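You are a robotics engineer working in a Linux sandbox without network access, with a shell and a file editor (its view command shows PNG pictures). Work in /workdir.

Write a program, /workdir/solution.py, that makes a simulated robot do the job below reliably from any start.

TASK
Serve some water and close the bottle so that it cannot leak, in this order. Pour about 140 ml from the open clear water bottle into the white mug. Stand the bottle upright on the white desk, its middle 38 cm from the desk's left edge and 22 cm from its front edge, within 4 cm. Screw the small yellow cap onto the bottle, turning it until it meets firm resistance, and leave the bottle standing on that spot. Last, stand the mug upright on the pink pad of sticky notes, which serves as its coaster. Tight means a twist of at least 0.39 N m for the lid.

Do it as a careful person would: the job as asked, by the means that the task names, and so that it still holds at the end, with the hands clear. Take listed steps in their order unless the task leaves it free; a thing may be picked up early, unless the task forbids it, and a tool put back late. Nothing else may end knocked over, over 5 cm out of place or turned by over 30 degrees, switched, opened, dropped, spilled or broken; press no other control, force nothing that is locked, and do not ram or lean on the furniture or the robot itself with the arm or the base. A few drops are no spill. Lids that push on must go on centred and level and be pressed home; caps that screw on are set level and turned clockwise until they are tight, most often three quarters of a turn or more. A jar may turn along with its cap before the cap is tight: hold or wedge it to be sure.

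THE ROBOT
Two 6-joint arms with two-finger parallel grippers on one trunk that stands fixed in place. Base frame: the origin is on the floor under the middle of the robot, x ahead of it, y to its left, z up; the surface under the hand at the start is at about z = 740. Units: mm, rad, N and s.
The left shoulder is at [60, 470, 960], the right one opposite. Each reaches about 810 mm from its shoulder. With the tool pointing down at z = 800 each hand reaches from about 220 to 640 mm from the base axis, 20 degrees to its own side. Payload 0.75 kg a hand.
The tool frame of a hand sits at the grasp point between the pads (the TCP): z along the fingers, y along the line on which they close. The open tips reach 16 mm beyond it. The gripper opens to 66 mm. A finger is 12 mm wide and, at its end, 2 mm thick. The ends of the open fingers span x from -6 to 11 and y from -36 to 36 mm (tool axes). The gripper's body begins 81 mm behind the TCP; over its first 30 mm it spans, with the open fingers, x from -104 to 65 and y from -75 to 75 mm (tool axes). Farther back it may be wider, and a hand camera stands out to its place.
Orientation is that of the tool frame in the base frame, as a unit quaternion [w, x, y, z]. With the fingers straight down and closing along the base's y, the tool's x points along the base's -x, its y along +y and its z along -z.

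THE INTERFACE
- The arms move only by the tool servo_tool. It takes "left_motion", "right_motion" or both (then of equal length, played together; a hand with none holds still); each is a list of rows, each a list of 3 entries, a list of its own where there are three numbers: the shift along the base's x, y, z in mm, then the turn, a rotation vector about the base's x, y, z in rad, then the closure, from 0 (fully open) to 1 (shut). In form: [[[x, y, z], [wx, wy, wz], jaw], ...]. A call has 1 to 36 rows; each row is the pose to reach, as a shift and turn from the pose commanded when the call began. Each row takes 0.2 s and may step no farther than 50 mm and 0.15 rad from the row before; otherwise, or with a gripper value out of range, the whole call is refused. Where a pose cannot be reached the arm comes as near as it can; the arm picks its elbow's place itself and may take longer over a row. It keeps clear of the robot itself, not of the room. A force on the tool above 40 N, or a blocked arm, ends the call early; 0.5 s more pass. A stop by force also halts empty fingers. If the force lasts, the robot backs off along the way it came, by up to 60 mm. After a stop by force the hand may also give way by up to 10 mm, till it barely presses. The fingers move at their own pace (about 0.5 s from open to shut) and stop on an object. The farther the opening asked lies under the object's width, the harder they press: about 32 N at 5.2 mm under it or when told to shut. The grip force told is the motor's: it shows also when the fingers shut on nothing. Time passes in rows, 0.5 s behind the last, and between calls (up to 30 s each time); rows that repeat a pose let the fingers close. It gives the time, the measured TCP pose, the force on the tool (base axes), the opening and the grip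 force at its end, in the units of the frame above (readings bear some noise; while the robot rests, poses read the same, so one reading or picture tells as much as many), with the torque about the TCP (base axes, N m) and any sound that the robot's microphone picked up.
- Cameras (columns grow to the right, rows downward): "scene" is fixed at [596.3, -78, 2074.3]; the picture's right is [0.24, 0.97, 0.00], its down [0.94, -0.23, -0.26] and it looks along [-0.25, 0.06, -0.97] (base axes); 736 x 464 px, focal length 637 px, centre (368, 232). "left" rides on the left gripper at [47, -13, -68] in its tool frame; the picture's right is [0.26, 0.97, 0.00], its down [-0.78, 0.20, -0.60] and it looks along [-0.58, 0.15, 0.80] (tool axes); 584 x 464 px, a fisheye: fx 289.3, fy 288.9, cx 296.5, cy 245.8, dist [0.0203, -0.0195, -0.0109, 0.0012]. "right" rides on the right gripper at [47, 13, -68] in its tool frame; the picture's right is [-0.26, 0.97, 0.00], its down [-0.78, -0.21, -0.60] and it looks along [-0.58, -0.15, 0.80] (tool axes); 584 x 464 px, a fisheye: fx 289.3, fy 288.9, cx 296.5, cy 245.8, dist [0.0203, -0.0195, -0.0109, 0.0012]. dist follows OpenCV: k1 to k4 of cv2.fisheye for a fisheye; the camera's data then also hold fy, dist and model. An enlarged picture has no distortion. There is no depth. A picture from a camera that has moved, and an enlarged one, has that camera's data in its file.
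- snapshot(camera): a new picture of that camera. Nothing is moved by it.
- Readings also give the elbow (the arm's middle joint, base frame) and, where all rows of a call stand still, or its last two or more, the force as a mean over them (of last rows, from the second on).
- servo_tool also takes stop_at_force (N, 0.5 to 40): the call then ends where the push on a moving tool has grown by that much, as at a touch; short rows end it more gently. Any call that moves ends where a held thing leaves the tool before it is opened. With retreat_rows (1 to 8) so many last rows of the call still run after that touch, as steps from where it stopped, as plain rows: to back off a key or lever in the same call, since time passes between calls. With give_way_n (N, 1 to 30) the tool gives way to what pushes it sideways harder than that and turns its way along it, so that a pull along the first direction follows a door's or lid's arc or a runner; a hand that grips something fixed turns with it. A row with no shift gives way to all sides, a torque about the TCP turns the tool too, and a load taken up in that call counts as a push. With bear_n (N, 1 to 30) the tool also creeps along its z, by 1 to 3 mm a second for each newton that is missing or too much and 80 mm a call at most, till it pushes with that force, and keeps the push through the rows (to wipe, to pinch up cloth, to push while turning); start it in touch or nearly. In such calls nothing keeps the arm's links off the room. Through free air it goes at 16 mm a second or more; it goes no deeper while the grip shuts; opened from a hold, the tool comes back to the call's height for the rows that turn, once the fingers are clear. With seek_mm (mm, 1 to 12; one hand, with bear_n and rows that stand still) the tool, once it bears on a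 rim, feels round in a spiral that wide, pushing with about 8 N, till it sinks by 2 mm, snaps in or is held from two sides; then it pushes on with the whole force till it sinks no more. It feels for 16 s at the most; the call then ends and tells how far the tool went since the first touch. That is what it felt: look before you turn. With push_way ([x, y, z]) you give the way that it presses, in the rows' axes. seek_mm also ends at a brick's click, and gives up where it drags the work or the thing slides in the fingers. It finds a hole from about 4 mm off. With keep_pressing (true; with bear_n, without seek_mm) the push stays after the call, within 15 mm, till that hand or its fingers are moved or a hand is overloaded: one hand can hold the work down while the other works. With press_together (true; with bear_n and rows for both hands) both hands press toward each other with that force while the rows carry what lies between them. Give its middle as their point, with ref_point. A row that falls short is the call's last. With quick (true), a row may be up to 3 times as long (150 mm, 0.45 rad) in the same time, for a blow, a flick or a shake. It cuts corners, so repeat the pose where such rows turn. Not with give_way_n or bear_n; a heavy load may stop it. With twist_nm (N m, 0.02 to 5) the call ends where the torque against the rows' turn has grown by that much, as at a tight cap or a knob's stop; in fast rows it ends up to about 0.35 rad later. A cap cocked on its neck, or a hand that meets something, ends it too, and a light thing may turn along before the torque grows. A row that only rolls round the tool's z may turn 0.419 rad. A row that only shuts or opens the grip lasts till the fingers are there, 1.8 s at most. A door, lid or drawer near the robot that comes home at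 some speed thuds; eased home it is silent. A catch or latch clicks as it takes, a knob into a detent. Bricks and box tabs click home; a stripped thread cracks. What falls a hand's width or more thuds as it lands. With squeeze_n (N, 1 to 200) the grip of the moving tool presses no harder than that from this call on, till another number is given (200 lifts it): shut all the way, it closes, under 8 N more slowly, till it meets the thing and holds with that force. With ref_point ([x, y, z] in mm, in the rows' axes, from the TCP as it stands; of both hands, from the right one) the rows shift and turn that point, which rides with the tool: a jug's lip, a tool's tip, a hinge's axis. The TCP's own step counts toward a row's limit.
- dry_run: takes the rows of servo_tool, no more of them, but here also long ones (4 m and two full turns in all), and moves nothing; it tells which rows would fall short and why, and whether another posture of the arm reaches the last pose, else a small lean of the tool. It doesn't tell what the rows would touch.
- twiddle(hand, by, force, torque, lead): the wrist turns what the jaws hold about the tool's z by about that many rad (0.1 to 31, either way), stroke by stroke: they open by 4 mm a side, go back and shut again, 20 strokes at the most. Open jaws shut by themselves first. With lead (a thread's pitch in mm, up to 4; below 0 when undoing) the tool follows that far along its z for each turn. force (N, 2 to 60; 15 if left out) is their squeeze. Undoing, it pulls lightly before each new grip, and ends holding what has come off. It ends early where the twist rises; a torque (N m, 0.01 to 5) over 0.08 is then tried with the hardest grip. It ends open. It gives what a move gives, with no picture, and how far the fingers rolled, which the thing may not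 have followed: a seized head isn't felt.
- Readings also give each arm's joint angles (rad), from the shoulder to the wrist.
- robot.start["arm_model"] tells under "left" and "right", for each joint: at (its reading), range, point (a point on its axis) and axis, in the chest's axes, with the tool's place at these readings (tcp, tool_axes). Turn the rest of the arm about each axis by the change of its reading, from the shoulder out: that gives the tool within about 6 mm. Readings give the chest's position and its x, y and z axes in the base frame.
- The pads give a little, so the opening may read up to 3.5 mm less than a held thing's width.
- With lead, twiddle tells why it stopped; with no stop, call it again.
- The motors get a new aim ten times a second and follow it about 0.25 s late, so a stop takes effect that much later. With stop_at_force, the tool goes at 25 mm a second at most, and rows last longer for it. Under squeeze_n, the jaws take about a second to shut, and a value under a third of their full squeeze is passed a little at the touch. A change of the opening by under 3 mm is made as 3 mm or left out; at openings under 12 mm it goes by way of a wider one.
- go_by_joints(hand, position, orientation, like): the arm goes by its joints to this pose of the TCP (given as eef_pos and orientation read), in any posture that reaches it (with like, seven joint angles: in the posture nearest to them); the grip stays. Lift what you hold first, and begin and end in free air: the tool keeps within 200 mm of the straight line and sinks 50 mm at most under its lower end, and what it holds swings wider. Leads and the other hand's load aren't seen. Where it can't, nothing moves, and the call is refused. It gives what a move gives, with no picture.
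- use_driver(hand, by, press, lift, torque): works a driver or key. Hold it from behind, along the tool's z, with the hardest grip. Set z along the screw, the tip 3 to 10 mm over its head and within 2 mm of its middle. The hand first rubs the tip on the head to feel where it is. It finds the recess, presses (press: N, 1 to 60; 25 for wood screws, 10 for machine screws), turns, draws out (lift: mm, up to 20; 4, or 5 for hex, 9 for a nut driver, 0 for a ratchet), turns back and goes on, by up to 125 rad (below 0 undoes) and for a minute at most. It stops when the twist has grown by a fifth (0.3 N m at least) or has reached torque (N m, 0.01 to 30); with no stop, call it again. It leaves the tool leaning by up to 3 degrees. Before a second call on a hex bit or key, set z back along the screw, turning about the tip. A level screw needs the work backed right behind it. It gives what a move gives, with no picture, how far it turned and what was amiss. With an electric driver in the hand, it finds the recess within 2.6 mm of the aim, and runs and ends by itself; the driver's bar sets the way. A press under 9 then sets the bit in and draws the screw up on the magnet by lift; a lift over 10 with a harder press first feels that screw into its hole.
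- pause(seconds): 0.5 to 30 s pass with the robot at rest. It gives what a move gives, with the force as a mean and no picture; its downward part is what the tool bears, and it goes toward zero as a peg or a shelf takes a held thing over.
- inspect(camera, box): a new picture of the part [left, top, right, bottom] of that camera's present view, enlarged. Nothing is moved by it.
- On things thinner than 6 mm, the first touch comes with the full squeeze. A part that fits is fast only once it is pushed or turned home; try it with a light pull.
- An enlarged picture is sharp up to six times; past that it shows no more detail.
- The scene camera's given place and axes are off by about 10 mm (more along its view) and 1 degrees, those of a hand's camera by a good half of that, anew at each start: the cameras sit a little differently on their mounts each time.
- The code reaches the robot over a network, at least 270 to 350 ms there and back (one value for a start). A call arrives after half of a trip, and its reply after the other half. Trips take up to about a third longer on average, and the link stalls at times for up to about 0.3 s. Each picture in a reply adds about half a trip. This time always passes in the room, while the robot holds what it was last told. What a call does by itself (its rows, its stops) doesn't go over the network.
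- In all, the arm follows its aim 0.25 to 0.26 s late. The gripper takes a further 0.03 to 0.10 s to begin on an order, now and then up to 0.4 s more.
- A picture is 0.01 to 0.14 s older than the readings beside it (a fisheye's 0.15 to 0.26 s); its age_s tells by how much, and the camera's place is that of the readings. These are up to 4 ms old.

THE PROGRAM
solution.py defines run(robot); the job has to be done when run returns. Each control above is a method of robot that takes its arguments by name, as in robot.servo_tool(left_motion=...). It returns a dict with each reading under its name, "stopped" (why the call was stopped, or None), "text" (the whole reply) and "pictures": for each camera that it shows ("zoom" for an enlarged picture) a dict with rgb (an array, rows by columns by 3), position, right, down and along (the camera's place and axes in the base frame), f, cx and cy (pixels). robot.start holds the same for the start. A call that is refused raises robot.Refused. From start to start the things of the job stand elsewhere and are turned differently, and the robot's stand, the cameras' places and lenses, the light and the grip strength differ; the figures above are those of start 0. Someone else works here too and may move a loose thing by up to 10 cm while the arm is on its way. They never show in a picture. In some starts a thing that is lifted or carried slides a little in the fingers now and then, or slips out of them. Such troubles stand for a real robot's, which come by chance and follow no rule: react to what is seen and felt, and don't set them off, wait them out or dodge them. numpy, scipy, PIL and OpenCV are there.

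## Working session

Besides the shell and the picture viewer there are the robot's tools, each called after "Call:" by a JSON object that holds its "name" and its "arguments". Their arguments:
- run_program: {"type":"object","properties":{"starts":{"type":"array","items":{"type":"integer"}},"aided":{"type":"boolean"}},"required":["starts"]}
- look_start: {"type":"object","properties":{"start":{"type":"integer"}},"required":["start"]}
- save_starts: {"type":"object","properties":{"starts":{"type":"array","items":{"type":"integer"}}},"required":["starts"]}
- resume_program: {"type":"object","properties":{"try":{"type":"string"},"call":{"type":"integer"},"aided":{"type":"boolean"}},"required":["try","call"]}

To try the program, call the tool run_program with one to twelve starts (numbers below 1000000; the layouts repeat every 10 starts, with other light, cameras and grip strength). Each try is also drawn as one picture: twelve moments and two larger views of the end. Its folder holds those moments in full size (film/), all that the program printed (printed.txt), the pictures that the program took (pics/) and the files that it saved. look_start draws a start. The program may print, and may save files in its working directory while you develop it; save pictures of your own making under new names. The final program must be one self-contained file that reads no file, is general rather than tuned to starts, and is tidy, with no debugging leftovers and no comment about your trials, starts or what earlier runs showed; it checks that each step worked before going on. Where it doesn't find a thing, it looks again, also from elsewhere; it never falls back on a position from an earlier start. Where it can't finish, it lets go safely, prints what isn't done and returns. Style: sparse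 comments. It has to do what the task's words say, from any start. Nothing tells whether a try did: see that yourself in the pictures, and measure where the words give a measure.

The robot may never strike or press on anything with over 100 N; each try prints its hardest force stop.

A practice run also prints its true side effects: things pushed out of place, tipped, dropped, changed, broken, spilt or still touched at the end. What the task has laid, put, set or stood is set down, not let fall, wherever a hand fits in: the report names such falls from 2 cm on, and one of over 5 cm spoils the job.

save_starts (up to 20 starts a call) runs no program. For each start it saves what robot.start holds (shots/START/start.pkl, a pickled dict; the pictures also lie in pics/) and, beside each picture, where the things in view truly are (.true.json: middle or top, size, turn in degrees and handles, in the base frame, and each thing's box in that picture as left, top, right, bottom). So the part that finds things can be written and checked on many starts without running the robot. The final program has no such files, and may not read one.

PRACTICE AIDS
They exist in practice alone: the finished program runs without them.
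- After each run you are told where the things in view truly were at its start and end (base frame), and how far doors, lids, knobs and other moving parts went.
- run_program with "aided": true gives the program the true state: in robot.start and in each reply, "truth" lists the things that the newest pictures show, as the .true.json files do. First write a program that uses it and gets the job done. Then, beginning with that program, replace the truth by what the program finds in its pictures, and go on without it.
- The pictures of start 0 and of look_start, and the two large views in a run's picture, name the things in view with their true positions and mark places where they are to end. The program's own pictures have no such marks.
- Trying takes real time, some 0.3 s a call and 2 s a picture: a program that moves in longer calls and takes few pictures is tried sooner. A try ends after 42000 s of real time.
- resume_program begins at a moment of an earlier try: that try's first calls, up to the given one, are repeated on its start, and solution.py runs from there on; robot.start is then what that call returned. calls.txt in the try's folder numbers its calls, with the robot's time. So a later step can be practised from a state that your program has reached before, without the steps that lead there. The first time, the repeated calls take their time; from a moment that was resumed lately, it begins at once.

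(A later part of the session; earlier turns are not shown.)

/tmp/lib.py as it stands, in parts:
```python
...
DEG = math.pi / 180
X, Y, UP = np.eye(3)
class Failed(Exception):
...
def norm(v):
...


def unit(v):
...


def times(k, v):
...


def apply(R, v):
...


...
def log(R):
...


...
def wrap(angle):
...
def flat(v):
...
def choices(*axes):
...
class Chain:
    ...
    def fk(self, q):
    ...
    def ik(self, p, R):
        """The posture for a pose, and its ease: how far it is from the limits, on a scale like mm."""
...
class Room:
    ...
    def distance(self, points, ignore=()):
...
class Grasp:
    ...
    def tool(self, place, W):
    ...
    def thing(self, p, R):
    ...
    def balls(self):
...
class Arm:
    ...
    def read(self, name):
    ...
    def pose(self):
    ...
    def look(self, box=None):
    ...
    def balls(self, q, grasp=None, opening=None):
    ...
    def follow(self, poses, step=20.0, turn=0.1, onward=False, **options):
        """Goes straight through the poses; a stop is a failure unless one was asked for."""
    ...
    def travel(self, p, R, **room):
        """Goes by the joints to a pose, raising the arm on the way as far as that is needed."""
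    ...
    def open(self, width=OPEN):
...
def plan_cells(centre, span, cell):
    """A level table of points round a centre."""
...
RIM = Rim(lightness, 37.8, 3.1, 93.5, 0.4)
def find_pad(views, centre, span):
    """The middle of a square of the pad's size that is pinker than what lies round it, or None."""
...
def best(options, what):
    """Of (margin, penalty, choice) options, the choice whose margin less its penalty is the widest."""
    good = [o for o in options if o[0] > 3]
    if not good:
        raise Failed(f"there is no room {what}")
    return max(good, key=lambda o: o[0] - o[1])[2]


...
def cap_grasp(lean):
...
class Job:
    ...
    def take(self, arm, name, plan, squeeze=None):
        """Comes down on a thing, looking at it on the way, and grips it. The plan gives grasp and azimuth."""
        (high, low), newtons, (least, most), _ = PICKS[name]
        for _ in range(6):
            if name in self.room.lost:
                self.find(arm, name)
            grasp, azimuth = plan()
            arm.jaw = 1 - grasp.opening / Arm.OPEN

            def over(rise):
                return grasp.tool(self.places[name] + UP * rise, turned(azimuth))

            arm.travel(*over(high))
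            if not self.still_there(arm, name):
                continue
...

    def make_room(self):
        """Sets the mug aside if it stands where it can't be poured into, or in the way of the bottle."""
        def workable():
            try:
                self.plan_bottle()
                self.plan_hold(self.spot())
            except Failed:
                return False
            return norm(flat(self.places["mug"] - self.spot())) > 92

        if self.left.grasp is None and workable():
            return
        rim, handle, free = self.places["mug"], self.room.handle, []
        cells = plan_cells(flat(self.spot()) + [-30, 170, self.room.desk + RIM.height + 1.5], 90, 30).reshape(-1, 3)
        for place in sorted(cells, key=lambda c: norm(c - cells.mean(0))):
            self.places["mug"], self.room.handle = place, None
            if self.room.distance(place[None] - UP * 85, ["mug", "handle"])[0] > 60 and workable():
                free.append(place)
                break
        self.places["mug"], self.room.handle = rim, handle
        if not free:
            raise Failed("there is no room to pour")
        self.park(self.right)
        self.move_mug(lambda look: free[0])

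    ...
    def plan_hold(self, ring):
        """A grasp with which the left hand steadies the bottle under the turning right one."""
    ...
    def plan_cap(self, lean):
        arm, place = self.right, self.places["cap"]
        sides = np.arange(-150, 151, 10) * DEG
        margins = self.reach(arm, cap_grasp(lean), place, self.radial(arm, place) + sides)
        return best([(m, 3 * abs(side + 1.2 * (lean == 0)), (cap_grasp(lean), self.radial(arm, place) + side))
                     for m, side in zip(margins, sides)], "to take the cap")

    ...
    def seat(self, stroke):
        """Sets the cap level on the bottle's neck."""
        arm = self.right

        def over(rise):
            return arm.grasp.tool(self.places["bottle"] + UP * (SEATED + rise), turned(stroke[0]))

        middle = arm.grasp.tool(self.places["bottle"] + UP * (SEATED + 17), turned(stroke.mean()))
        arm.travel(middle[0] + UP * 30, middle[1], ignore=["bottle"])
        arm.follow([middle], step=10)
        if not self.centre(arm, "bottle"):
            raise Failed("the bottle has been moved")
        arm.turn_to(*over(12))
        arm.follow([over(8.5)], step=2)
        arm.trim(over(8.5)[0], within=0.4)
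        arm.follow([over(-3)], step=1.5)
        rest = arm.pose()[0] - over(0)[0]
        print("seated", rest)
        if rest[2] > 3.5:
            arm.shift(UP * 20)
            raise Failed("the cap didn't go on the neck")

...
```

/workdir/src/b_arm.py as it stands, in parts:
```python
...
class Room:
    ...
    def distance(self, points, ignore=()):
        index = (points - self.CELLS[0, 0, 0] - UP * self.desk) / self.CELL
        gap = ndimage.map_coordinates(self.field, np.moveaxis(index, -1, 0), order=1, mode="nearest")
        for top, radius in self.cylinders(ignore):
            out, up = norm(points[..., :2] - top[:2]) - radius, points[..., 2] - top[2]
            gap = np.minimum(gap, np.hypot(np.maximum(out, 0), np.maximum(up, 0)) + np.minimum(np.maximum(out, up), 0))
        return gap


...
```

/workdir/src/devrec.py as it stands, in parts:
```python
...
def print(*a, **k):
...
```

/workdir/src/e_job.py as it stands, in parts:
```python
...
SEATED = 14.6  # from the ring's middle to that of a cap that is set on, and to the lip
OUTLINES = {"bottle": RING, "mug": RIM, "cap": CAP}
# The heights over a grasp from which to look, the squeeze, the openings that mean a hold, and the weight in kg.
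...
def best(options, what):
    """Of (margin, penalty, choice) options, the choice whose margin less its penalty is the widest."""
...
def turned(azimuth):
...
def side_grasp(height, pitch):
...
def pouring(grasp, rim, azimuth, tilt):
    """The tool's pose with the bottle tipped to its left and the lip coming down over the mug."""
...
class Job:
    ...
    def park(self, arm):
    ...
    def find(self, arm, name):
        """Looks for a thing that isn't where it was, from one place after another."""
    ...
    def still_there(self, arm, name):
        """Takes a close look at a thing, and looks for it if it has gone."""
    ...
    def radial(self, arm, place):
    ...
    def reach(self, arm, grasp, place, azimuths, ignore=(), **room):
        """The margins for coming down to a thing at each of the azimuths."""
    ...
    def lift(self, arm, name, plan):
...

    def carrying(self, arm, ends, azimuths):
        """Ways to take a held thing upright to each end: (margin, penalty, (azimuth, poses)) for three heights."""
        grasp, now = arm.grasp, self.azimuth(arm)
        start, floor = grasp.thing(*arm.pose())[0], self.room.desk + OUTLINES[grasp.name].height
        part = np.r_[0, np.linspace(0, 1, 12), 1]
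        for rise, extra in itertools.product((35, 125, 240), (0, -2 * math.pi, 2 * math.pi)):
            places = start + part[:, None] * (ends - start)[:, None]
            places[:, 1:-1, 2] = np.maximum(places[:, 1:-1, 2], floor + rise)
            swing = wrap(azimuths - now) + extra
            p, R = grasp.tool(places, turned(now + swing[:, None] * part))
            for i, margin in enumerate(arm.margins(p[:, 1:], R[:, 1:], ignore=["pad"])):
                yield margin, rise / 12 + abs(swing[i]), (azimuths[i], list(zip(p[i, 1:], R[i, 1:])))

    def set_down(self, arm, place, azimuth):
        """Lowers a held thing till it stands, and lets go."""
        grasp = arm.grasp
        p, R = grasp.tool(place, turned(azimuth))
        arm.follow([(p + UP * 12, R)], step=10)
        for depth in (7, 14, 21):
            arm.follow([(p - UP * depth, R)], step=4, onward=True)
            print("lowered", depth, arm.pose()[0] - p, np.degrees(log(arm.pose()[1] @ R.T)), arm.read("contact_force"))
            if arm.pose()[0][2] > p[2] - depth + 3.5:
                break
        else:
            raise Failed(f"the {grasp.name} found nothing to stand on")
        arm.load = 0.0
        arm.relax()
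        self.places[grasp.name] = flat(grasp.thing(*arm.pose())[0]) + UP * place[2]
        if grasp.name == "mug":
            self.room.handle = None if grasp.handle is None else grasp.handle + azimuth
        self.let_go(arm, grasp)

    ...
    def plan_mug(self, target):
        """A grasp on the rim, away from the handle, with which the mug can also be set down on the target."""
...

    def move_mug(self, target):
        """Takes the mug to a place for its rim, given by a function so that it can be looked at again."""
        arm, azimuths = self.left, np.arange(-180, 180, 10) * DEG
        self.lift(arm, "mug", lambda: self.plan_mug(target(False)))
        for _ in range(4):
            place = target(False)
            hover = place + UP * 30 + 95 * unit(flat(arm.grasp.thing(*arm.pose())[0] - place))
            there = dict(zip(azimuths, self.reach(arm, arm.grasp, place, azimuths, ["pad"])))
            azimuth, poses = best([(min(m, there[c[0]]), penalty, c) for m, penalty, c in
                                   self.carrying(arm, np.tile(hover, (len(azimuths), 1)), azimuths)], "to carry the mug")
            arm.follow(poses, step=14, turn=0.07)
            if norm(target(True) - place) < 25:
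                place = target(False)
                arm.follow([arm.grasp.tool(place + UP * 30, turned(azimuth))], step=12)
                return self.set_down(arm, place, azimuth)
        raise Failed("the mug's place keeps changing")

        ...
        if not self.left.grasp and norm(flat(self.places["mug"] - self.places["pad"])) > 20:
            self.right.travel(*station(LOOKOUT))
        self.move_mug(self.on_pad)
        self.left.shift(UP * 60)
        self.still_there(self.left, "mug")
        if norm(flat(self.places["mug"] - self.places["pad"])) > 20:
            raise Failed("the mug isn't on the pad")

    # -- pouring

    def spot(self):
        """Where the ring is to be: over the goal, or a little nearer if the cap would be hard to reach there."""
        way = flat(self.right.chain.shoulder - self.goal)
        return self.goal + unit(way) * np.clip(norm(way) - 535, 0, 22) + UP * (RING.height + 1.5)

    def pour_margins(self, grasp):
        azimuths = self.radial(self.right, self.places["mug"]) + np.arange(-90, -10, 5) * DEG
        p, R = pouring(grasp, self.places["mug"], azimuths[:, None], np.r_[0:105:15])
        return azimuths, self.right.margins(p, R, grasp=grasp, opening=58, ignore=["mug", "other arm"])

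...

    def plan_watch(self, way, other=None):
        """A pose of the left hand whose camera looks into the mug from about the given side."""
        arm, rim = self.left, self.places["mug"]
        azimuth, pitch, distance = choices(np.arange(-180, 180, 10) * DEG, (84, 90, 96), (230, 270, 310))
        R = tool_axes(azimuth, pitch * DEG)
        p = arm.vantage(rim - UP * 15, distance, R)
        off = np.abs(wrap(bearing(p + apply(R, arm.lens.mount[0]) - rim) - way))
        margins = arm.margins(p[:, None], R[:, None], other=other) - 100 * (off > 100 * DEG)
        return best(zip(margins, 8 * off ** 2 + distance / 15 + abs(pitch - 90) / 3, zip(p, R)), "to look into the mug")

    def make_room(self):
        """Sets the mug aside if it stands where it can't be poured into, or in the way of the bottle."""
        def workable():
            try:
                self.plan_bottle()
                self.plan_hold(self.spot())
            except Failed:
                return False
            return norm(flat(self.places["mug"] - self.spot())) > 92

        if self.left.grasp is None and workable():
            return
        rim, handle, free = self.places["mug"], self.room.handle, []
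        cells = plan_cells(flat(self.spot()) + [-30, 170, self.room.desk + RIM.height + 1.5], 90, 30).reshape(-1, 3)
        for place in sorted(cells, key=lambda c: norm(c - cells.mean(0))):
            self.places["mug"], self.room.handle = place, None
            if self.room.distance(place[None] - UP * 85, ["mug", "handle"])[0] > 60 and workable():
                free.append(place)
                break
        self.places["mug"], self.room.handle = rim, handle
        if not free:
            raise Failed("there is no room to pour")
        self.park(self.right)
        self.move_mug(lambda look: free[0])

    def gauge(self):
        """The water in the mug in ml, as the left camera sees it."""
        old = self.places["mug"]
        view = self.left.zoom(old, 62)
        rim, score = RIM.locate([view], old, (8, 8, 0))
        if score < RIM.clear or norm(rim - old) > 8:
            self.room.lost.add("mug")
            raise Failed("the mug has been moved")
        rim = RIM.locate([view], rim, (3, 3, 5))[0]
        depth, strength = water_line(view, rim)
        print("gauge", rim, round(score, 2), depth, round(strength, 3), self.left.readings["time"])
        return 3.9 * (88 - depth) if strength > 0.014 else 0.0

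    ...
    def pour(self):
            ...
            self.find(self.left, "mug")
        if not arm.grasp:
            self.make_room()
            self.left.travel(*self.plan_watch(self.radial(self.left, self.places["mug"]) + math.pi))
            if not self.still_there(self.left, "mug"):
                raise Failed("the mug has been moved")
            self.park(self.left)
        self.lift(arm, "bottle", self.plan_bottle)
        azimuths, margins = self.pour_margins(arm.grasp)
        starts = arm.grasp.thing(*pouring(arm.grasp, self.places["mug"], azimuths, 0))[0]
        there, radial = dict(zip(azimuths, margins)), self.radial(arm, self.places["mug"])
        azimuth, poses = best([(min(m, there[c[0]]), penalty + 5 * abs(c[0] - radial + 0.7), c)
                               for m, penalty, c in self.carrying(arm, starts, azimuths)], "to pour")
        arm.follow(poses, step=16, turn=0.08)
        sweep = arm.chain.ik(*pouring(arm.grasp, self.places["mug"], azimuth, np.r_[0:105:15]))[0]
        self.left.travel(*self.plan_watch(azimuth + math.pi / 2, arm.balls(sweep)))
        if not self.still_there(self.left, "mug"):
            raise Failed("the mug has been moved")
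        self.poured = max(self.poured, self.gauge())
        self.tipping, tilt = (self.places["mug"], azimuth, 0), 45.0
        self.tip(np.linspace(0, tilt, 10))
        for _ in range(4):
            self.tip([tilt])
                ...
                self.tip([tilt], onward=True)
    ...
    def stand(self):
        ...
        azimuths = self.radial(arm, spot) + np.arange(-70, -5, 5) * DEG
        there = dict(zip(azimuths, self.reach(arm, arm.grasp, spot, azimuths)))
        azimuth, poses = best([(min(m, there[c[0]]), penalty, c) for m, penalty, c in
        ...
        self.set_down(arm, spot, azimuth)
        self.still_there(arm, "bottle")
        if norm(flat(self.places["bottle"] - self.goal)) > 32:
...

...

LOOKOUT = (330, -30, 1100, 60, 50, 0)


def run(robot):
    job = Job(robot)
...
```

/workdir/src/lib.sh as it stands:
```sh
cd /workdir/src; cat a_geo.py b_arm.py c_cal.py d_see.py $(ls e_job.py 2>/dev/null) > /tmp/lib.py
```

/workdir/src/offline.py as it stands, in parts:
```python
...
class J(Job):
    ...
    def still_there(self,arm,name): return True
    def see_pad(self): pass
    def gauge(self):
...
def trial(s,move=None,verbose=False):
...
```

```bash
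cd /workdir/src; python3 - <<'EOF'
s=open('e_job.py').read()
a=s.index('    def move_mug(self'); b=s.index('    # -- pouring')
s=s[:a]+'''    def lift_mug(self, target):
        self.park(self.right)
        self.lift(self.left, "mug", lambda: self.plan_mug(target))

    def bring_mug(self, target, short=0, handle=None):
        """Carries the mug over a place, or so far short of it that the hand's camera sees the place."""
        arm, azimuths = self.left, np.arange(-180, 180, 10) * DEG
        ends = target + UP * 30 - short * apply(turned(azimuths), unit(flat(arm.grasp.offset)))
        there = self.reach(arm, arm.grasp, target, azimuths, ["pad"])
        off = np.abs(wrap(azimuths + arm.grasp.handle - handle)) if handle and arm.grasp.handle else 0 * azimuths
        return self.carry(arm, ends, azimuths, there, 15 * off)

    def see_pad(self):
        """Whether the pad lies where it did; its place is brought up to date."""
        old = self.places["pad"]
        place = find_pad([self.left.look()], old, 150)
        print("pad", place, old)
        if place is None or norm(place - old) > 15:
            self.find(self.right, "pad")
            self.park(self.right)
        else:
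            self.places["pad"] = (place + old) / 2
        return norm(self.places["pad"] - old) < 15

    def serve(self):
        arm, rise = self.left, UP * (RIM.height + 1.5)
        self.lift_mug(self.places["pad"] + rise)
        for _ in range(3):
            azimuth = self.bring_mug(self.places["pad"] + rise, 97)
            if self.see_pad():
                break
        arm.follow([arm.grasp.tool(self.places["pad"] + rise + UP * 30, turned(azimuth))], step=12)
        self.set_down(arm, self.places["pad"] + rise, azimuth)
        self.still_there(arm, "mug")
        if norm(flat(self.places["mug"] - self.places["pad"])) > 20:
            raise Failed("the mug isn't on the pad")

'''+s[b:]
a=s.index('    def carrying(self'); b=s.index('    def set_down(')
s=s[:a]+'''    def carry(self, arm, ends, azimuths, margins, penalties):
        """Takes a held thing upright, and no higher than needed, to the best of several ends. Gives its azimuth."""
        grasp, now = arm.grasp, self.azimuth(arm)
        start, floor = grasp.thing(*arm.pose())[0], self.room.desk + OUTLINES[grasp.name].height
        part, options = np.r_[np.linspace(0, 1, 12), 1], []
        for rise, extra in itertools.product((35, 125, 240), (0, -2 * math.pi, 2 * math.pi)):
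            places = start + part[:, None] * (ends - start)[..., None, :]
            places[..., :-1, 2] = np.maximum(places[..., :-1, 2], floor + rise)
            swing = wrap(azimuths - now) + extra
            p, R = grasp.tool(places, turned(now + swing[:, None] * part))
            options += zip(np.minimum(arm.margins(p, R, ignore=["pad"]), margins), penalties + rise / 12 + np.abs(swing),
                           zip(range(len(p)), p, R))
        i, p, R = best(options, f"to carry the {grasp.name}")
        arm.follow(list(zip(p, R)), step=16, turn=0.08)
        return azimuths[i]

'''+s[b:]
a=s.index('    def pour_margins(self'); b=s.index('    def plan_watch(')
s=s[:a]+'''    def pour_options(self, grasp):
        """Points to pour onto and azimuths, with the margin and the penalty of each pair."""
        side, extra = choices(np.arange(-75, -5, 3) * DEG, (0, 10, 20))
        rims, azimuths = self.places["mug"] + times(extra, UP), self.radial(self.right, self.places["mug"]) + side
        p, R = pouring(grasp, rims[:, None], azimuths[:, None], TILTS)
        margins = self.right.margins(p, R, grasp=grasp, opening=58, ignore=["mug", "other arm"])
        return rims, azimuths, margins, 0.8 * extra + 3 * np.abs(side + 0.7)

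    def plan_bottle(self, ahead=True):
        """A grasp from the side with which the bottle can also be poured from and stood on its spot."""
        arm, options, sides = self.right, [], np.arange(-70, -5, 5) * DEG
        for pitch in (20, 15, 27):
            grasp, ring = side_grasp(98, pitch), self.places["bottle"]
            later = self.reach(arm, grasp, self.spot(), self.radial(arm, self.spot()) + sides, ["other arm"]).max()
            if ahead:
                later = min(later, self.pour_options(grasp)[2].max())
            here = self.reach(arm, grasp, ring, self.radial(arm, ring) + sides, ["other arm"])
            options += [(min(m, later * 1.5), abs(pitch - 20) / 2 + 5 * abs(side + 0.5),
                         (grasp, self.radial(arm, ring) + side)) for m, side in zip(here, sides)]
        return best(options, "to handle the bottle")

'''+s[b:]
a=s.index('        rim, handle, free = self.places'); b=s.index('    def gauge(')
s=s[:a]+'''        rim, handle, free = self.places["mug"], self.room.handle, None
        cells = plan_cells(flat(self.spot()) + [-20, 160, self.room.desk + RIM.height + 1.5], 90, 30).reshape(-1, 3)
        cells = cells[self.room.distance(cells - UP * 85, ["mug", "handle"]) > 55]
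        for place in sorted(cells, key=lambda c: norm(c - self.spot() - [-20, 160, 0]))[:12]:
            self.places["mug"], self.room.handle = place, math.pi / 2
            if workable():
                free = place
                break
        self.places["mug"], self.room.handle = rim, handle
        if free is None:
            raise Failed("there is no room to pour")
        self.lift_mug(free)
        self.set_down(self.left, free, self.bring_mug(free, handle=math.pi / 2))

'''+s[b:]
a=s.index('        azimuths, margins = self.pour_margins(arm.grasp)'); b=s.index('        self.left.travel(*self.plan_watch(azimuth')
s=s[:a]+'''        rims, azimuths, margins, penalties = self.pour_options(arm.grasp)
        i = self.carry(arm, arm.grasp.thing(*pouring(arm.grasp, rims, azimuths, 0))[0], azimuths, margins, penalties)
        azimuth, extra = azimuths[i], rims[i] - self.places["mug"]
        sweep = arm.chain.ik(*pouring(arm.grasp, rims[i], azimuth, TILTS))[0]
'''+s[b:]
s=s.replace('self.tipping, tilt = (self.places["mug"], azimuth, 0), 45.0','self.tipping, tilt = (self.places["mug"] + extra, azimuth, 0), 45.0')
s=s.replace("Gives its azimuth.","Gives its index.").replace("        return azimuths[i]\n","        return i\n")
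s=s.replace("return self.carry(arm, ends, azimuths, there, 15 * off)","return azimuths[self.carry(arm, ends, azimuths, there, 15 * off)]")
a=s.index('        there = dict(zip(azimuths, self.reach(arm, arm.grasp, spot'); b=s.index('        self.still_there(arm, "bottle")')
s=s[:a]+'''        i = self.carry(arm, spot + UP * 30, azimuths, self.reach(arm, arm.grasp, spot, azimuths), 0)
        self.set_down(arm, spot, azimuths[i])
'''+s[b:]
s=s.replace("LOOKOUT = (330, -30, 1100, 60, 50, 0)\n\n\n","")
s=s.replace('OUTLINES = {','TILTS = np.arange(0, 106, 15)\nOUTLINES = {')
open('e_job.py','w').write(s)
s=open('offline.py').read()
s=s.replace("def see_pad(self): pass","def see_pad(self): return True")
open('offline.py','w').write(s)
EOF
sh lib.sh; python3 /tmp/m1.py 0 1 2 3 6 7 8 9 | cut -c1-200 | uniq -w 25
```

```text
    to handle the bottle 17 max 17 pen 4.3 pitch 27 off [  -0.    -0.  -100.4] az 19
    to hold the bottle 13 max 13 pen 0.0 pitch 15 off [ -0.   -0.  -93.4] az -12
    to look into the mug 35 max 35 pen 15.8 
    to handle the bottle 17 max 17 pen 4.3 pitch 27 off [  -0.    -0.  -100.4] az 19
    to carry the bottle 23 max 23 pen 19.1 az 2177
    to look into the mug 25 max 28 pen 20.0 
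    to carry the bottle 35 max 35 pen 2.9 az 401
    to take the cap 18 max 18 pen 4.6 pitch 90 off [-0.  -0.  12.3] az 74
    to hold the bottle 13 max 13 pen 0.0 pitch 15 off [ -0.   -0.  -93.4] az -12
    to take the mug 10 max 13 pen 1.2 pitch 90 off [  0.   37.4 -18.5] az 20
    to carry the mug 10 max 10 pen 2.9 az 1146
0 ok robot 227s calls 97 cpu 2.5
    to handle the bottle 35 max 35 pen 3.2 pitch 20 off [  -0.    -0.  -100.4] az -26
    to hold the bottle 13 max 18 pen 0.0 pitch 15 off [ -0.   -0.  -93.4] az -12
    to look into the mug 34 max 35 pen 19.3 
    to handle the bottle 35 max 35 pen 3.2 pitch 20 off [  -0.    -0.  -100.4] az -26
    to carry the bottle 12 max 26 pen 5.2 az 3266
    to look into the mug 30 max 35 pen 23.5 
    to carry the bottle 15 max 15 pen 3.1 az 573
    to take the cap 13 max 14 pen 0.6 pitch 90 off [-0.  -0.  12.3] az -26
    to hold the bottle 13 max 18 pen 0.0 pitch 15 off [ -0.   -0.  -93.4] az -12
    to take the mug 22 max 22 pen 9.2 pitch 60 off [  0.  -37.4 -18.5] az -150
    to carry the mug 10 max 10 pen 2.9 az 172
1 ok robot 237s calls 98 cpu 2.8
    to handle the bottle 24 max 24 pen 3.6 pitch 27 off [  -0.    -0.  -100.4] az 2
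    to hold the bottle 6 max 6 pen 8.5 pitch 15 off [ -0.   -0.  -76.4] az -19
    to look into the mug 35 max 35 pen 19.7 
    to handle the bottle 24 max 24 pen 3.6 pitch 27 off [  -0.    -0.  -100.4] az 2
    to carry the bottle 13 max 25 pen 4.2 az 2922
    to look into the mug 20 max 26 pen 20.0 
    to carry the bottle 13 max 13 pen 2.9 az 630
    to take the cap 15 max 16 pen 0.1 pitch 90 off [-0.  -0.  12.3] az -21
    to hold the bottle 6 max 6 pen 8.5 pitch 15 off [ -0.   -0.  -76.4] az -19
    to take the mug 17 max 17 pen 8.2 pitch 60 off [  0.   37.4 -18.5] az -100
    to carry the mug 10 max 11 pen 4.3 az 917
2 ok robot 234s calls 97 cpu 2.7
    to handle the bottle 21 max 21 pen 2.6 pitch 15 off [  -0.    -0.  -100.4] az 2
    to hold the bottle 13 max 19 pen 0.0 pitch 15 off [ -0.   -0.  -93.4] az -79
    to look into the mug 35 max 35 pen 35.4 
    to handle the bottle 21 max 21 pen 2.6 pitch 15 off [  -0.    -0.  -100.4] az 2
    to carry the bottle 4 max 14 pen 3.7 az 2406
    to look into the mug 10 max 24 pen 15.3 
    to carry the bottle 23 max 23 pen 3.3 az 344
    to take the cap 13 max 14 pen 0.1 pitch 90 off [-0.  -0.  12.3] az -21
    to hold the bottle 13 max 19 pen 0.0 pitch 15 off [ -0.   -0.  -93.4] az -79
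    to take the mug 10 max 16 pen 0.1 pitch 90 off [  0.   37.4 -18.5] az -60
    to carry the mug 10 max 10 pen 2.9 az 688
3 ok robot 230s calls 97 cpu 2.4
    to handle the bottle 6 max 6 pen 0.1 pitch 20 off [  -0.    -0.  -100.4] az 5
    to hold the bottle 10 max 12 pen 0.0 pitch 15 off [ -0.   -0.  -93.4] az -94
    to look into the mug 35 max 35 pen 21.6 
    to handle the bottle 6 max 6 pen 0.1 pitch 20 off [  -0.    -0.  -100.4] az 5
    to carry the bottle 4 max 4 pen 20.3 az 3037
    to look into the mug 31 max 35 pen 26.3 
    to carry the bottle 14 max 14 pen 3.1 az 573
    to take the cap 11 max 11 pen 4.6 pitch 90 off [-0.  -0.  12.3] az 69
    to hold the bottle 10 max 12 pen 0.0 pitch 15 off [ -0.   -0.  -93.4] az -94
    to take the mug 10 max 17 pen 0.6 pitch 90 off [  0.   37.4 -18.5] az -30
    to carry the mug 10 max 10 pen 3.1 az 917
6 ok robot 232s calls 97 cpu 2.3
    to handle the bottle 22 max 22 pen 2.6 pitch 15 off [  -0.    -0.  -100.4] az 12
    to hold the bottle 20 max 25 pen 2.3 pitch 8 off [ -0.   -0.  -93.4] az -92
    to look into the mug 35 max 35 pen 39.3 
    to handle the bottle 22 max 22 pen 2.6 pitch 15 off [  -0.    -0.  -100.4] az 12
    to carry the bottle 5 max 14 pen 4.1 az 2750
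    to look into the mug 10 max 25 pen 15.4 
    to carry the bottle 27 max 27 pen 4.0 az 0
    to take the cap 19 max 19 pen 4.6 pitch 90 off [-0.  -0.  12.3] az 74
    to hold the bottle 20 max 25 pen 2.3 pitch 8 off [ -0.   -0.  -93.4] az -92
    to take the mug 14 max 23 pen 0.0 pitch 90 off [  0.  -37.4 -18.5] az -50
    to carry the mug 10 max 10 pen 3.4 az 573
7 ok robot 232s calls 97 cpu 2.2
    to handle the bottle FAIL -1
    to hold the bottle 12 max 13 pen 0.0 pitch 15 off [ -0.   -0.  -93.4] az -103
    to take the mug 30 max 30 pen 1.7 pitch 90 off [  0.   37.4 -18.5] az 50
    to carry the mug 35 max 35 pen 14.5 az 1604
    to look into the mug 35 max 35 pen 15.5 
    to handle the bottle 9 max 9 pen 0.1 pitch 20 off [  -0.    -0.  -100.4] az 9
    to carry the bottle 6 max 6 pen 12.4 az 3151
    to look into the mug 33 max 35 pen 20.9 
    to carry the bottle 6 max 6 pen 2.9 az 688
    to take the cap 19 max 19 pen 4.2 pitch 80 off [-2.26 -0.   12.82] az -27
    to hold the bottle 12 max 13 pen 0.0 pitch 15 off [ -0.   -0.  -93.4] az -103
8 close: the right hand can't reach [ 451.  -49. 1016.]
    to handle the bottle FAIL -15
    to hold the bottle 12 max 14 pen 0.0 pitch 15 off [ -0.   -0.  -93.4] az -75
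    to take the mug 35 max 35 pen 8.3 pitch 60 off [  0.  -37.4 -18.5] az 10
    to carry the mug 34 max 35 pen 21.2 az 1031
    to look into the mug 35 max 35 pen 17.7 
    to handle the bottle 7 max 7 pen 3.6 pitch 27 off [  -0.    -0.  -100.4] az 5
    to carry the bottle 4 max 6 pen 12.2 az 2979
    to look into the mug 32 max 34 pen 28.4 
    to carry the bottle 5 max 5 pen 3.0 az 688
    to take the cap 12 max 14 pen 0.1 pitch 90 off [-0.  -0.  12.3] az -21
    to hold the bottle 12 max 14 pen 0.0 pitch 15 off [ -0.   -0.  -93.4] az -75
    to take the mug 35 max 35 pen 7.9 pitch 60 off [  0.  -37.4 -18.5] az -20
    to carry the mug 14 max 14 pen 5.9 az 2005
9 ok robot 263s calls 108 cpu 2.7
```

```bash
cd /workdir/src; python3 - <<'EOF'
s=open('e_job.py').read()
s=s.replace('''    """Of (margin, penalty, choice) options, the choice whose margin less its penalty is the widest."""''','''    """Picks from (margin, penalty, choice) options; the narrower a margin, the more each mm of it counts."""''')
s=s.replace("key=lambda o: o[0] - o[1])[2]","key=lambda o: 15 * math.log(o[0]) - o[1])[2]")
s=s.replace("grasp, azimuth = plan()",'grasp, azimuth = best(plan(), f"to take the {name}")')
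s=s.replace("The plan gives grasp and azimuth.","The plan lists grasps and azimuths.")
for w in ("to take the mug","to handle the bottle","to hold the bottle"):
    s=s.replace(f'return best(options, "{w}")','return options')
s=s.replace('''        return best([(m, 3 * abs(side + 1.2 * (lean == 0)), (cap_grasp(lean), self.radial(arm, place) + side))
                     for m, side in zip(margins, sides)], "to take the cap")''','''        return [(m, abs(side), (cap_grasp(lean), self.radial(arm, place) + side)) for m, side in zip(margins, sides)]''')
a=s.index('    def make_room(self'); b=s.index('    def gauge(')
s=s[:a]+'''    def elbow_room(self, rim, handle):
        """The narrowest margin of the work on the bottle if the mug stood there."""
        now = self.places["mug"], self.room.handle
        self.places["mug"], self.room.handle = rim, handle
        margin = min(max(option[0] for option in plan) for plan in (self.plan_bottle(), self.plan_hold(self.spot())))
        self.places["mug"], self.room.handle = now
        return min(margin, norm(flat(rim - self.spot())) - 85)

    def make_room(self):
        """Sets the mug aside if it stands where it can't be poured into, or in the bottle's way."""
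        if self.left.grasp or self.elbow_room(self.places["mug"], self.room.handle) < 5:
            middle = flat(self.spot()) + [-50, 150, self.room.desk + RIM.height + 1.5]
            cells = plan_cells(middle, 70, 35).reshape(-1, 3)
            cells = cells[self.room.distance(cells - UP * 85, ["mug", "handle"]) > 50]
            place = best([(self.elbow_room(c, math.pi / 2), norm(c - middle) / 30, c) for c in cells], "to pour")
            self.lift_mug(place)
            self.set_down(self.left, place, self.bring_mug(place, handle=math.pi / 2))

'''+s[b:]
s=s.replace('''        arm.travel(middle[0] + UP * 30, middle[1], ignore=["bottle"])
''','''        arm.travel(*arm.chain.fk(arm.chain.ik(*middle)[0] - np.eye(6)[1] * 0.08))
''')
open('e_job.py','w').write(s)
EOF
sh lib.sh; cat > /tmp/m1.py <<'EOF'
import sys; sys.path.insert(0,'/workdir/src')
from offline import *
import lib
ob=lib.best
def best(options,what):
    options=list(options); m=max(o[0] for o in options)
    try: c=ob(options,what)
    except Failed: print('   ',what,'FAIL',round(m)); raise
    o=[o for o in options if o[2] is c][0]
    extra=''
    if isinstance(c[0],Grasp): extra=f'p{np.degrees(np.arcsin(-c[0].R[2,2])):.0f} h{c[0].offset[2]+198.4:.0f} az{np.degrees(c[1]):.0f}'
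    elif what=='to pour': extra=str(c)
    print('|',what[3:].replace('the ',''),f'{o[0]:.0f}/{m:.0f}',f'({o[1]:.0f})',extra,end=' '); return c
lib.best=best
for s in map(int,sys.argv[1:]): print('\n',s,trial(s))
EOF
python3 /tmp/m1.py 0 1 2 3 4 5 6 7 8 9
```

```text
| look into mug 35/35 (16)  | take bottle 17/17 (4) p27 h98 az19 | carry bottle 23/23 (19)  | look into mug 25/28 (20)  | carry bottle 35/35 (3)  | take cap 18/18 (0) p90 h211 az74 | take bottle 13/13 (0) p15 h105 az-12 | take mug 10/13 (1) p90 h180 az20 | carry mug 10/10 (3)  
 0 ok robot 227s calls 97 cpu 2.5
| look into mug 34/35 (19)  | take bottle 35/35 (3) p20 h98 az-26 | carry bottle 12/26 (5)  | look into mug 30/35 (23)  | carry bottle 15/15 (3)  | take cap 14/14 (0) p90 h211 az74 | take bottle 13/18 (0) p15 h105 az-12 | take mug 22/22 (9) p60 h180 az-150 | carry mug 10/10 (3)  
 1 ok robot 238s calls 98 cpu 2.6
| look into mug 30/35 (17)  | take bottle 24/24 (4) p27 h98 az2 | carry bottle 13/25 (4)  | look into mug 20/26 (20)  | carry bottle 13/13 (3)  | take cap 16/16 (0) p90 h211 az69 | take bottle 6/6 (8) p15 h122 az-19 | take mug 17/17 (8) p60 h180 az-100 | carry mug 10/11 (4)  
 2 ok robot 234s calls 97 cpu 2.6
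| look into mug 10/35 (15)  | take bottle 21/21 (3) p15 h98 az2 | carry bottle 8/14 (12)  | look into mug 10/20 (15)  | carry bottle 23/23 (3)  | take cap 14/14 (0) p90 h211 az69 | take bottle 13/19 (0) p15 h105 az-79 | take mug 10/16 (0) p90 h180 az-60 | carry mug 10/10 (3)  
 3 ok robot 229s calls 97 cpu 2.2
| look into mug 35/35 (17)  | take bottle 19/19 (1) p20 h98 az19 | carry bottle 9/14 (12)  | look into mug 21/35 (17)  | carry bottle 9/9 (3)  | take cap 15/15 (0) p90 h211 az68 | take bottle 13/15 (0) p15 h105 az-11 | take mug 28/28 (9) p60 h180 az-140 | carry mug 10/10 (3)  
 4 ok robot 236s calls 98 cpu 2.7
| look into mug 35/35 (17)  | take bottle 31/35 (0) p20 h98 az12 | carry bottle 31/35 (4)  | look into mug 20/35 (15)  | carry bottle 21/21 (3)  | take cap 14/16 (0) p90 h211 az74 | take bottle 9/9 (8) p15 h122 az-7 | take mug 29/29 (8) p60 h180 az-40 | carry mug 23/23 (5)  
 5 ok robot 235s calls 97 cpu 2.6
| look into mug 33/35 (20)  | take bottle 6/6 (0) p20 h98 az5 | carry bottle 4/4 (20)  | look into mug 24/35 (22)  | carry bottle 14/14 (3)  | take cap 11/11 (0) p90 h211 az69 | take bottle 10/12 (0) p15 h105 az-94 | take mug 10/17 (1) p90 h180 az-30 | carry mug 10/10 (3)  
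 6 ok robot 231s calls 97 cpu 2.4
| look into mug 10/35 (15)  | take bottle 22/22 (3) p15 h98 az12 | carry bottle 9/14 (12)  | look into mug 10/22 (15)  | carry bottle 27/27 (4)  | take cap 19/19 (0) p90 h211 az74 | take bottle 20/25 (2) p8 h105 az-92 | take mug 14/23 (0) p90 h180 az-50 | carry mug 10/10 (3)  
 7 ok robot 230s calls 97 cpu 2.5
| pour 12/12 (3) [475.  138.9 833.5] | take mug 30/30 (2) p90 h180 az50 | carry mug 35/35 (12)  | look into mug 35/35 (15)  | take bottle 12/12 (0) p20 h98 az14 | carry bottle 7/11 (4)  | look into mug 32/35 (19)  | carry bottle 8/8 (3)  | take cap 19/19 (1) p80 h211 az-27 | take bottle 21/23 (2) p8 h105 az-68 
 8 close: the right hand can't reach [ 451.  -49. 1016.]
| pour 7/7 (2) [474.06  54.84 833.5 ] | take mug 27/35 (4) p75 h180 az-20 | carry mug 32/33 (27)  | look into mug 33/35 (16)  | take bottle 7/7 (4) p27 h98 az5 | carry bottle 4/10 (4)  | look into mug 26/35 (21)  | carry bottle 5/5 (3)  | take cap 14/14 (0) p90 h211 az69 | take bottle 6/10 (0) p15 h105 az-75 | take mug 28/35 (4) p75 h180 az-50 | carry mug 10/10 (3)  
 9 ok robot 252s calls 107 cpu 3.6
```

```bash
cd /workdir/src; ls -la; cat > /tmp/m3.py <<'EOF'
import sys; sys.path.insert(0,'/workdir/src')
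from offline import *
def explain(arm,q,**kw):
    grasp=kw.get('grasp'); c,r=arm.balls(q,grasp,kw.get('opening'))
    carried=[g.name for g in (grasp,arm.grasp,arm.other.grasp) if g]
    gap=arm.room.distance(c,[*kw.get('ignore',()),*carried]+['handle']*('mug' in carried))-r
    i=np.unravel_index(gap.argmin(),gap.shape); print('  room',gap.min().round(),'ball',i,len(r),c[i],r[i[-1]])
j=J(0); a=j.left
g,az=best(j.plan_mug(j.places['pad']+UP*95),'')
for place in (j.places['mug'],j.places['pad']+UP*95):
    p,R=g.tool(place+times(np.linspace(0,150,6),UP),turned(az)); q,e=a.chain.ik(p,R); print(e); explain(a,q,ignore=['mug','pad'],opening=40)
j=J(7); a=j.left
p,R=j.plan_watch(j.radial(a,j.places['mug'])+math.pi); q,e=a.chain.ik(p,R); print(p,e,np.degrees(q)); explain(a,q[None])
print(trial(8,verbose=True))
EOF
python3 /tmp/m3.py 2>&1 | grep -v tilt | cut -c1-160
```

```text
total 104
drwxr-xr-x 2 agent agent  4096 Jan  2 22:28 .
drwxr-xr-x 8 agent agent  4096 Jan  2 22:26 ..
-rw-r--r-- 1 agent agent  5946 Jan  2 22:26 a_geo.py
-rw-r--r-- 1 agent agent 14937 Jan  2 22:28 b_arm.py
-rw-r--r-- 1 agent agent  3958 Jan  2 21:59 c_cal.py
-rw-r--r-- 1 agent agent  9392 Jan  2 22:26 d_see.py
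-rw-r--r-- 1 agent agent  1295 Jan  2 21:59 devrec.py
-rw-r--r-- 1 agent agent 26918 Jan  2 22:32 e_job.py
-rw-r--r-- 1 agent agent  1705 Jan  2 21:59 fake.py
-rw-r--r-- 1 agent agent    98 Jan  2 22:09 lib.sh
-rwxr-xr-x 1 agent agent   176 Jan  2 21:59 mk.sh
-rw-r--r-- 1 agent agent  2697 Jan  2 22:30 offline.py
-rw-r--r-- 1 agent agent   973 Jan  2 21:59 t_survey.py
-rw-r--r-- 1 agent agent  1469 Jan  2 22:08 vw.py
Traceback (most recent call last):
  File "/workdir/src/offline.py", line 47, in trial
    try: getattr(j,name)()
         ~~~~~~~~~~~~~~~^^
  File "/tmp/lib.py", line 1238, in close
    self.let_go(arm, arm.grasp)
    ~~~~~~~~~~~^^^^^^^^^^^^^^^^
  File "/tmp/lib.py", line 955, in let_go
    arm.follow([(p + UP * 60, R)], step=15)
    ~~~~~~~~~~^^^^^^^^^^^^^^^^^^^^^^^^^^^^^
  File "/tmp/lib.py", line 382, in follow
    raise Failed(f"the {self.side} hand can't reach {np.round(self.chain.fk(q[-1])[0])}")
lib.Failed: the right hand can't reach [ 451.  -49. 1016.]
[35.08 39.45 36.82 29.95 21.6  11.84]
  room 22.0 ball (np.int64(0), np.int64(7)) 33 [443.65  37.93 834.95] 13.0
[ 62.17  74.58  87.02  99.34 110.68 100.59]
  room 10.0 ball (np.int64(1), np.int64(32)) 33 [ 113.96  414.59 1255.9 ] 45.0
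[283.73 190.86 934.91] 110.94934839608774 [ 51.29   4.46 109.06   0.    66.47 -18.71]
  room 10.0 ball (np.int64(0), np.int64(32)) 33 [ 111.71  405.49 1254.46] 45.0
took mug 3 [ 0. -0.  0.] 50.0
set down mug [475.  138.9 833.5] 110.0
took bottle 56 [0. 0. 0.] 14.050770525264877
poured about 135 ml
set down bottle [455.  -46.1 938.4] 37.021364940356015
took cap 30 [-0. -0.  0.] -27.349349044640586
took bottle 56 [-0. -0. -0.] -67.57077227331261
seated [-0.02  0.02 -3.  ]
turn 60 0.05 None [0. 0. 0.] [0.03, 0.05, -0.01]
turn 90 0.05 None [0. 0. 0.] [0.03, 0.05, -0.01]
turn 150 0.05 None [ 0.  0. -0.] [0.03, 0.05, -0.01]
turn 180 0.05 None [-0.  0.  0.] [0.03, 0.05, -0.01]
turn 240 0.05 None [ 0. -0.  0.] [0.03, 0.05, -0.01]
turn 270 0.68 None [0. 0. 0.] [0.03, 0.05, -0.01]
turned 270.00096170574903
close: the right hand can't reach [ 451.  -49. 1016.]
```

```bash
cd /workdir/src; python3 - <<'EOF'
s=open('b_arm.py').read()
s=s.replace('''order=1, mode="nearest")
''','''order=1, mode="nearest")
        gap += np.maximum(index[..., 2] - self.field.shape[2], 0) * self.CELL
''')
open('b_arm.py','w').write(s)
s=open('e_job.py').read()
s=s.replace('arm.follow([(p + UP * 60, R)], step=15)','arm.follow([(p + UP * (70 if grasp.name == "mug" else 22), R)], step=12)')
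open('e_job.py','w').write(s)
EOF
sh lib.sh; python3 /tmp/m1.py 0 1 2 3 4 5 6 7 8 9; cat > /tmp/m3.py <<'EOF'
import sys; sys.path.insert(0,'/workdir/src')
from offline import *
def explain(arm,q,**kw):
    grasp=kw.get('grasp'); c,r=arm.balls(q,grasp,kw.get('opening'))
    carried=[g.name for g in (grasp,arm.grasp,arm.other.grasp) if g]
    gap=arm.room.distance(c,[*kw.get('ignore',()),*carried]+['handle']*('mug' in carried))-r
    i=np.unravel_index(gap.argmin(),gap.shape); return f'room {gap.min():.0f} pose {i[0]} ball {i[1]}/{len(r)} {c[i]} {r[i[-1]]}'
for s in (9,):
  j=J(s); a=j.right
  for pitch in (15,20,27):
    g=side_grasp(98,pitch)
    for d in (-60,-50,-40,-30,-20,-10):
        p,R=g.tool(j.spot()+times(np.linspace(0,195,6),UP),turned(j.radial(a,j.spot())+d*DEG)); q,e=a.chain.ik(p,R); print(s,pitch,d,e.round(),np.degrees(q[[0,-1],3:]).round().ravel(),explain(a,q,ignore=['bottle'],opening=66))
j=J(6); a=j.right; g=side_grasp(98,20)
for d in range(-75,-5,8):
    p,R=pouring(g,j.places['mug']+UP*20,j.radial(a,j.places['mug'])+d*DEG,TILTS); q,e=a.chain.ik(p,R); print(d,e.round(),explain(a,q,ignore=['mug'],opening=58,grasp=g))
EOF
python3 /tmp/m3.py
```

```text
| look into mug 35/35 (15)  | take bottle 17/17 (4) p27 h98 az19 | carry bottle 23/23 (19)  | look into mug 35/35 (19)  | carry bottle 35/35 (3)  | take cap 18/18 (0) p90 h211 az74 | take bottle 13/13 (0) p15 h105 az-12 | take mug 27/33 (4) p75 h180 az-50 | carry mug 5/5 (4)  
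 0 ok robot 235s calls 97 cpu 1.7
| look into mug 35/35 (15)  | take bottle 35/35 (3) p20 h98 az-26 | carry bottle 12/26 (5)  | look into mug 35/35 (17)  | carry bottle 15/15 (3)  | take cap 14/14 (0) p90 h211 az74 | take bottle 13/18 (0) p15 h105 az-12 | take mug 31/35 (0) p90 h180 az-40 | carry mug 35/35 (3)  
 1 ok robot 228s calls 97 cpu 1.7
| look into mug 35/35 (15)  | take bottle 24/24 (4) p27 h98 az2 | carry bottle 13/25 (4)  | look into mug 35/35 (18)  | carry bottle 13/13 (3)  | take cap 16/16 (0) p90 h211 az69 | take bottle 6/6 (8) p15 h122 az-19 | take mug 27/27 (8) p60 h180 az-80 | carry mug 26/29 (4)  
 2 ok robot 236s calls 97 cpu 1.6
| look into mug 35/35 (15)  | take bottle 21/21 (3) p15 h98 az2 | carry bottle 8/14 (12)  | look into mug 34/35 (17)  | carry bottle 23/23 (3)  | take cap 14/14 (0) p90 h211 az69 | take bottle 13/19 (0) p15 h105 az-79 | take mug 34/35 (0) p90 h180 az-50 | carry mug 35/35 (3)  
 3 ok robot 239s calls 97 cpu 1.8
| look into mug 35/35 (15)  | take bottle 19/19 (1) p20 h98 az19 | carry bottle 9/14 (12)  | look into mug 35/35 (17)  | carry bottle 9/9 (3)  | take cap 15/15 (0) p90 h211 az68 | take bottle 13/15 (0) p15 h105 az-11 | take mug 34/35 (0) p90 h180 az-50 | carry mug 24/24 (4)  
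 4 ok robot 227s calls 97 cpu 1.7
| look into mug 35/35 (15)  | take bottle 31/35 (0) p20 h98 az12 | carry bottle 31/35 (4)  | look into mug 35/35 (17)  | carry bottle 21/21 (3)  | take cap 14/16 (0) p90 h211 az74 | take bottle 9/9 (8) p15 h122 az-7 | take mug 34/35 (1) p90 h180 az-100 | carry mug 34/35 (3)  
 5 ok robot 230s calls 97 cpu 1.5
| look into mug 35/35 (15)  | take bottle 6/6 (0) p20 h98 az5 | carry bottle 4/4 (20)  | look into mug 35/35 (18)  | carry bottle 14/14 (3)  | take cap 11/11 (0) p90 h211 az69 | take bottle 10/12 (0) p15 h105 az-94 | take mug 26/35 (2) p90 h180 az-170 | carry mug 22/22 (3)  
 6 ok robot 235s calls 98 cpu 1.6
| look into mug 35/35 (15)  | take bottle 22/22 (3) p15 h98 az12 | carry bottle 9/14 (12)  | look into mug 34/35 (17)  | carry bottle 27/27 (4)  | take cap 19/19 (0) p90 h211 az74 | take bottle 20/25 (2) p8 h105 az-92 | take mug 34/35 (0) p90 h180 az-40 | carry mug 35/35 (3)  
 7 ok robot 232s calls 97 cpu 2.1
| pour 12/12 (3) [475.  138.9 833.5] | take mug 33/35 (2) p90 h180 az50 | carry mug 35/35 (12)  | look into mug 35/35 (15)  | take bottle 12/12 (0) p20 h98 az14 | carry bottle 7/11 (4)  | look into mug 35/35 (17)  | carry bottle 8/8 (3)  | take cap 19/19 (1) p80 h211 az-27 | take bottle 21/23 (2) p8 h105 az-68 | take mug 33/35 (0) p90 h180 az-50 | carry mug 35/35 (4)  
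 8 ok robot 274s calls 116 cpu 3.2
| pour 7/7 (2) [474.06  54.84 833.5 ] | take mug 35/35 (4) p75 h180 az-30 | carry mug 32/35 (24)  | look into mug 35/35 (15)  | take bottle 7/7 (4) p27 h98 az5 | carry bottle 4/10 (4)  | look into mug 35/35 (18)  | carry bottle 5/5 (3)  | take cap 14/14 (0) p90 h211 az69 | take bottle 6/10 (0) p15 h105 az-75 | take mug 34/35 (4) p75 h180 az-80 | carry mug 35/35 (3)  
 9 ok robot 250s calls 107 cpu 2.8
9 15 -60 [33. 44. 53. 62. 70. 76.] [-86.  73. 134. -79.  76. 109.] room -33 pose 0 ball 27/33 [253.44 -72.44 926.38] 42.0
9 15 -50 [41. 53. 63. 72. 80. 87.] [-97.  66. 140. -84.  65. 111.] room -35 pose 0 ball 26/33 [262.09 -73.52 889.76] 42.0
9 15 -40 [48. 60. 71. 81. 88. 87.] [-110.   60.  147.  -91.   54.  114.] room -36 pose 0 ball 26/33 [ 261.25 -107.18  889.76] 42.0
9 15 -30 [34. 44. 57. 71. 68. 65.] [-125.   55.  155. -101.   43.  119.] room -31 pose 0 ball 26/33 [ 266.27 -140.48  889.76] 42.0
9 15 -20 [17. 26. 37. 51. 50. 43.] [-142.   53.  163. -115.   32.  127.] room -21 pose 0 ball 27/33 [ 263.64 -190.87  935.25] 42.0
9 15 -10 [ 0.  5. 12. 21. 35. 23.] [-161.   51.  172. -138.   23.  145.] room -10 pose 0 ball 27/33 [ 279.22 -218.01  936.01] 42.0
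9 20 -60 [38. 48. 57. 65. 72. 78.] [-82.  69. 131. -74.  75. 104.] room -23 pose 0 ball 26/33 [273.8 -42.  906.4] 42.0
9 20 -50 [46. 57. 66. 75. 83. 89.] [-92.  61. 136. -78.  64. 106.] room -30 pose 0 ball 26/33 [267.3  -74.11 906.4 ] 42.0
9 20 -40 [53. 64. 75. 82. 82. 83.] [-105.   55.  143.  -83.   52.  107.] room -31 pose 0 ball 26/33 [ 266.49 -106.86  906.4 ] 42.0
9 20 -30 [43. 55. 67. 63. 60. 59.] [-121.   49.  151.  -91.   41.  109.] room -26 pose 0 ball 26/33 [ 271.37 -139.25  906.4 ] 42.0
9 20 -20 [24. 35. 49. 45. 39. 35.] [-139.   46.  160. -101.   29.  114.] room -15 pose 0 ball 26/33 [ 281.8  -170.31  906.4 ] 42.0
9 20 -10 [ 4. 11. 20. 32. 21. 11.] [-159.   44.  170. -121.   17.  128.] room 0 pose 0 ball 26/33 [ 297.46 -199.08  906.4 ] 42.0
9 27 -60 [43. 53. 61. 69. 75. 80.] [-76.  64. 126. -66.  74.  98.] room -10 pose 0 ball 26/33 [283.14 -44.75 928.8 ] 42.0
9 27 -50 [51. 61. 71. 79. 85. 91.] [-85.  56. 129. -68.  62.  97.] room -16 pose 0 ball 26/33 [276.98 -75.2  928.8 ] 42.0
9 27 -40 [58. 69. 73. 74. 76. 80.] [-97.  48. 135. -72.  51.  96.] room -16 pose 0 ball 26/33 [ 276.2  -106.25  928.8 ] 42.0
9 27 -30 [59. 57. 54. 53. 53. 56.] [-113.   41.  142.  -75.   39.   94.] room -12 pose 0 ball 26/33 [ 280.83 -136.97  928.8 ] 42.0
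9 27 -20 [39. 43. 36. 32. 30. 31.] [-132.   36.  152.  -77.   26.   90.] room -3 pose 0 ball 26/33 [ 290.72 -166.41  928.8 ] 42.0
9 27 -10 [13. 24. 22. 12.  6.  5.] [-155.   32.  165.  -78.   13.   84.] room 11 pose 0 ball 26/33 [ 305.58 -193.69  928.8 ] 42.0
-75 [77. 73. 67. 58. 50. 42. 34. 25.] room -12 pose 6 ball 25/39 [ 193.27 -116.83  830.45] 20.0
-67 [82. 88. 81. 72. 62. 55. 46. 37.] room 0 pose 6 ball 25/39 [ 205.16 -131.21  830.45] 20.0
-59 [83. 95. 92. 78. 67. 61. 57. 48.] room 2 pose 6 ball 32/39 [115.75 -99.1  892.45] 42.0
-51 [78. 86. 96. 83. 72. 65. 61. 58.] room 2 pose 6 ball 32/39 [ 125.93 -124.44  892.45] 42.0
-43 [70. 80. 89. 87. 76. 69. 64. 66.] room 2 pose 6 ball 32/39 [ 139.53 -148.11  892.45] 42.0
-35 [51. 72. 83. 90. 79. 71. 66. 70.] room 2 pose 6 ball 32/39 [ 156.3  -169.66  892.45] 42.0
-27 [34. 59. 79. 86. 81. 73. 68. 72.] room 3 pose 6 ball 32/39 [ 175.9  -188.67  892.45] 42.0
-19 [-7. 33. 54. 65. 71. 69. 68. 67.] room 4 pose 6 ball 33/39 [ 191.36 -217.71  941.29] 42.0
-11 [ 21. -11.  18.  34.  42.  42.  41.  41.] room -3 pose 6 ball 33/39 [ 214.21 -229.99  941.25] 42.0
```

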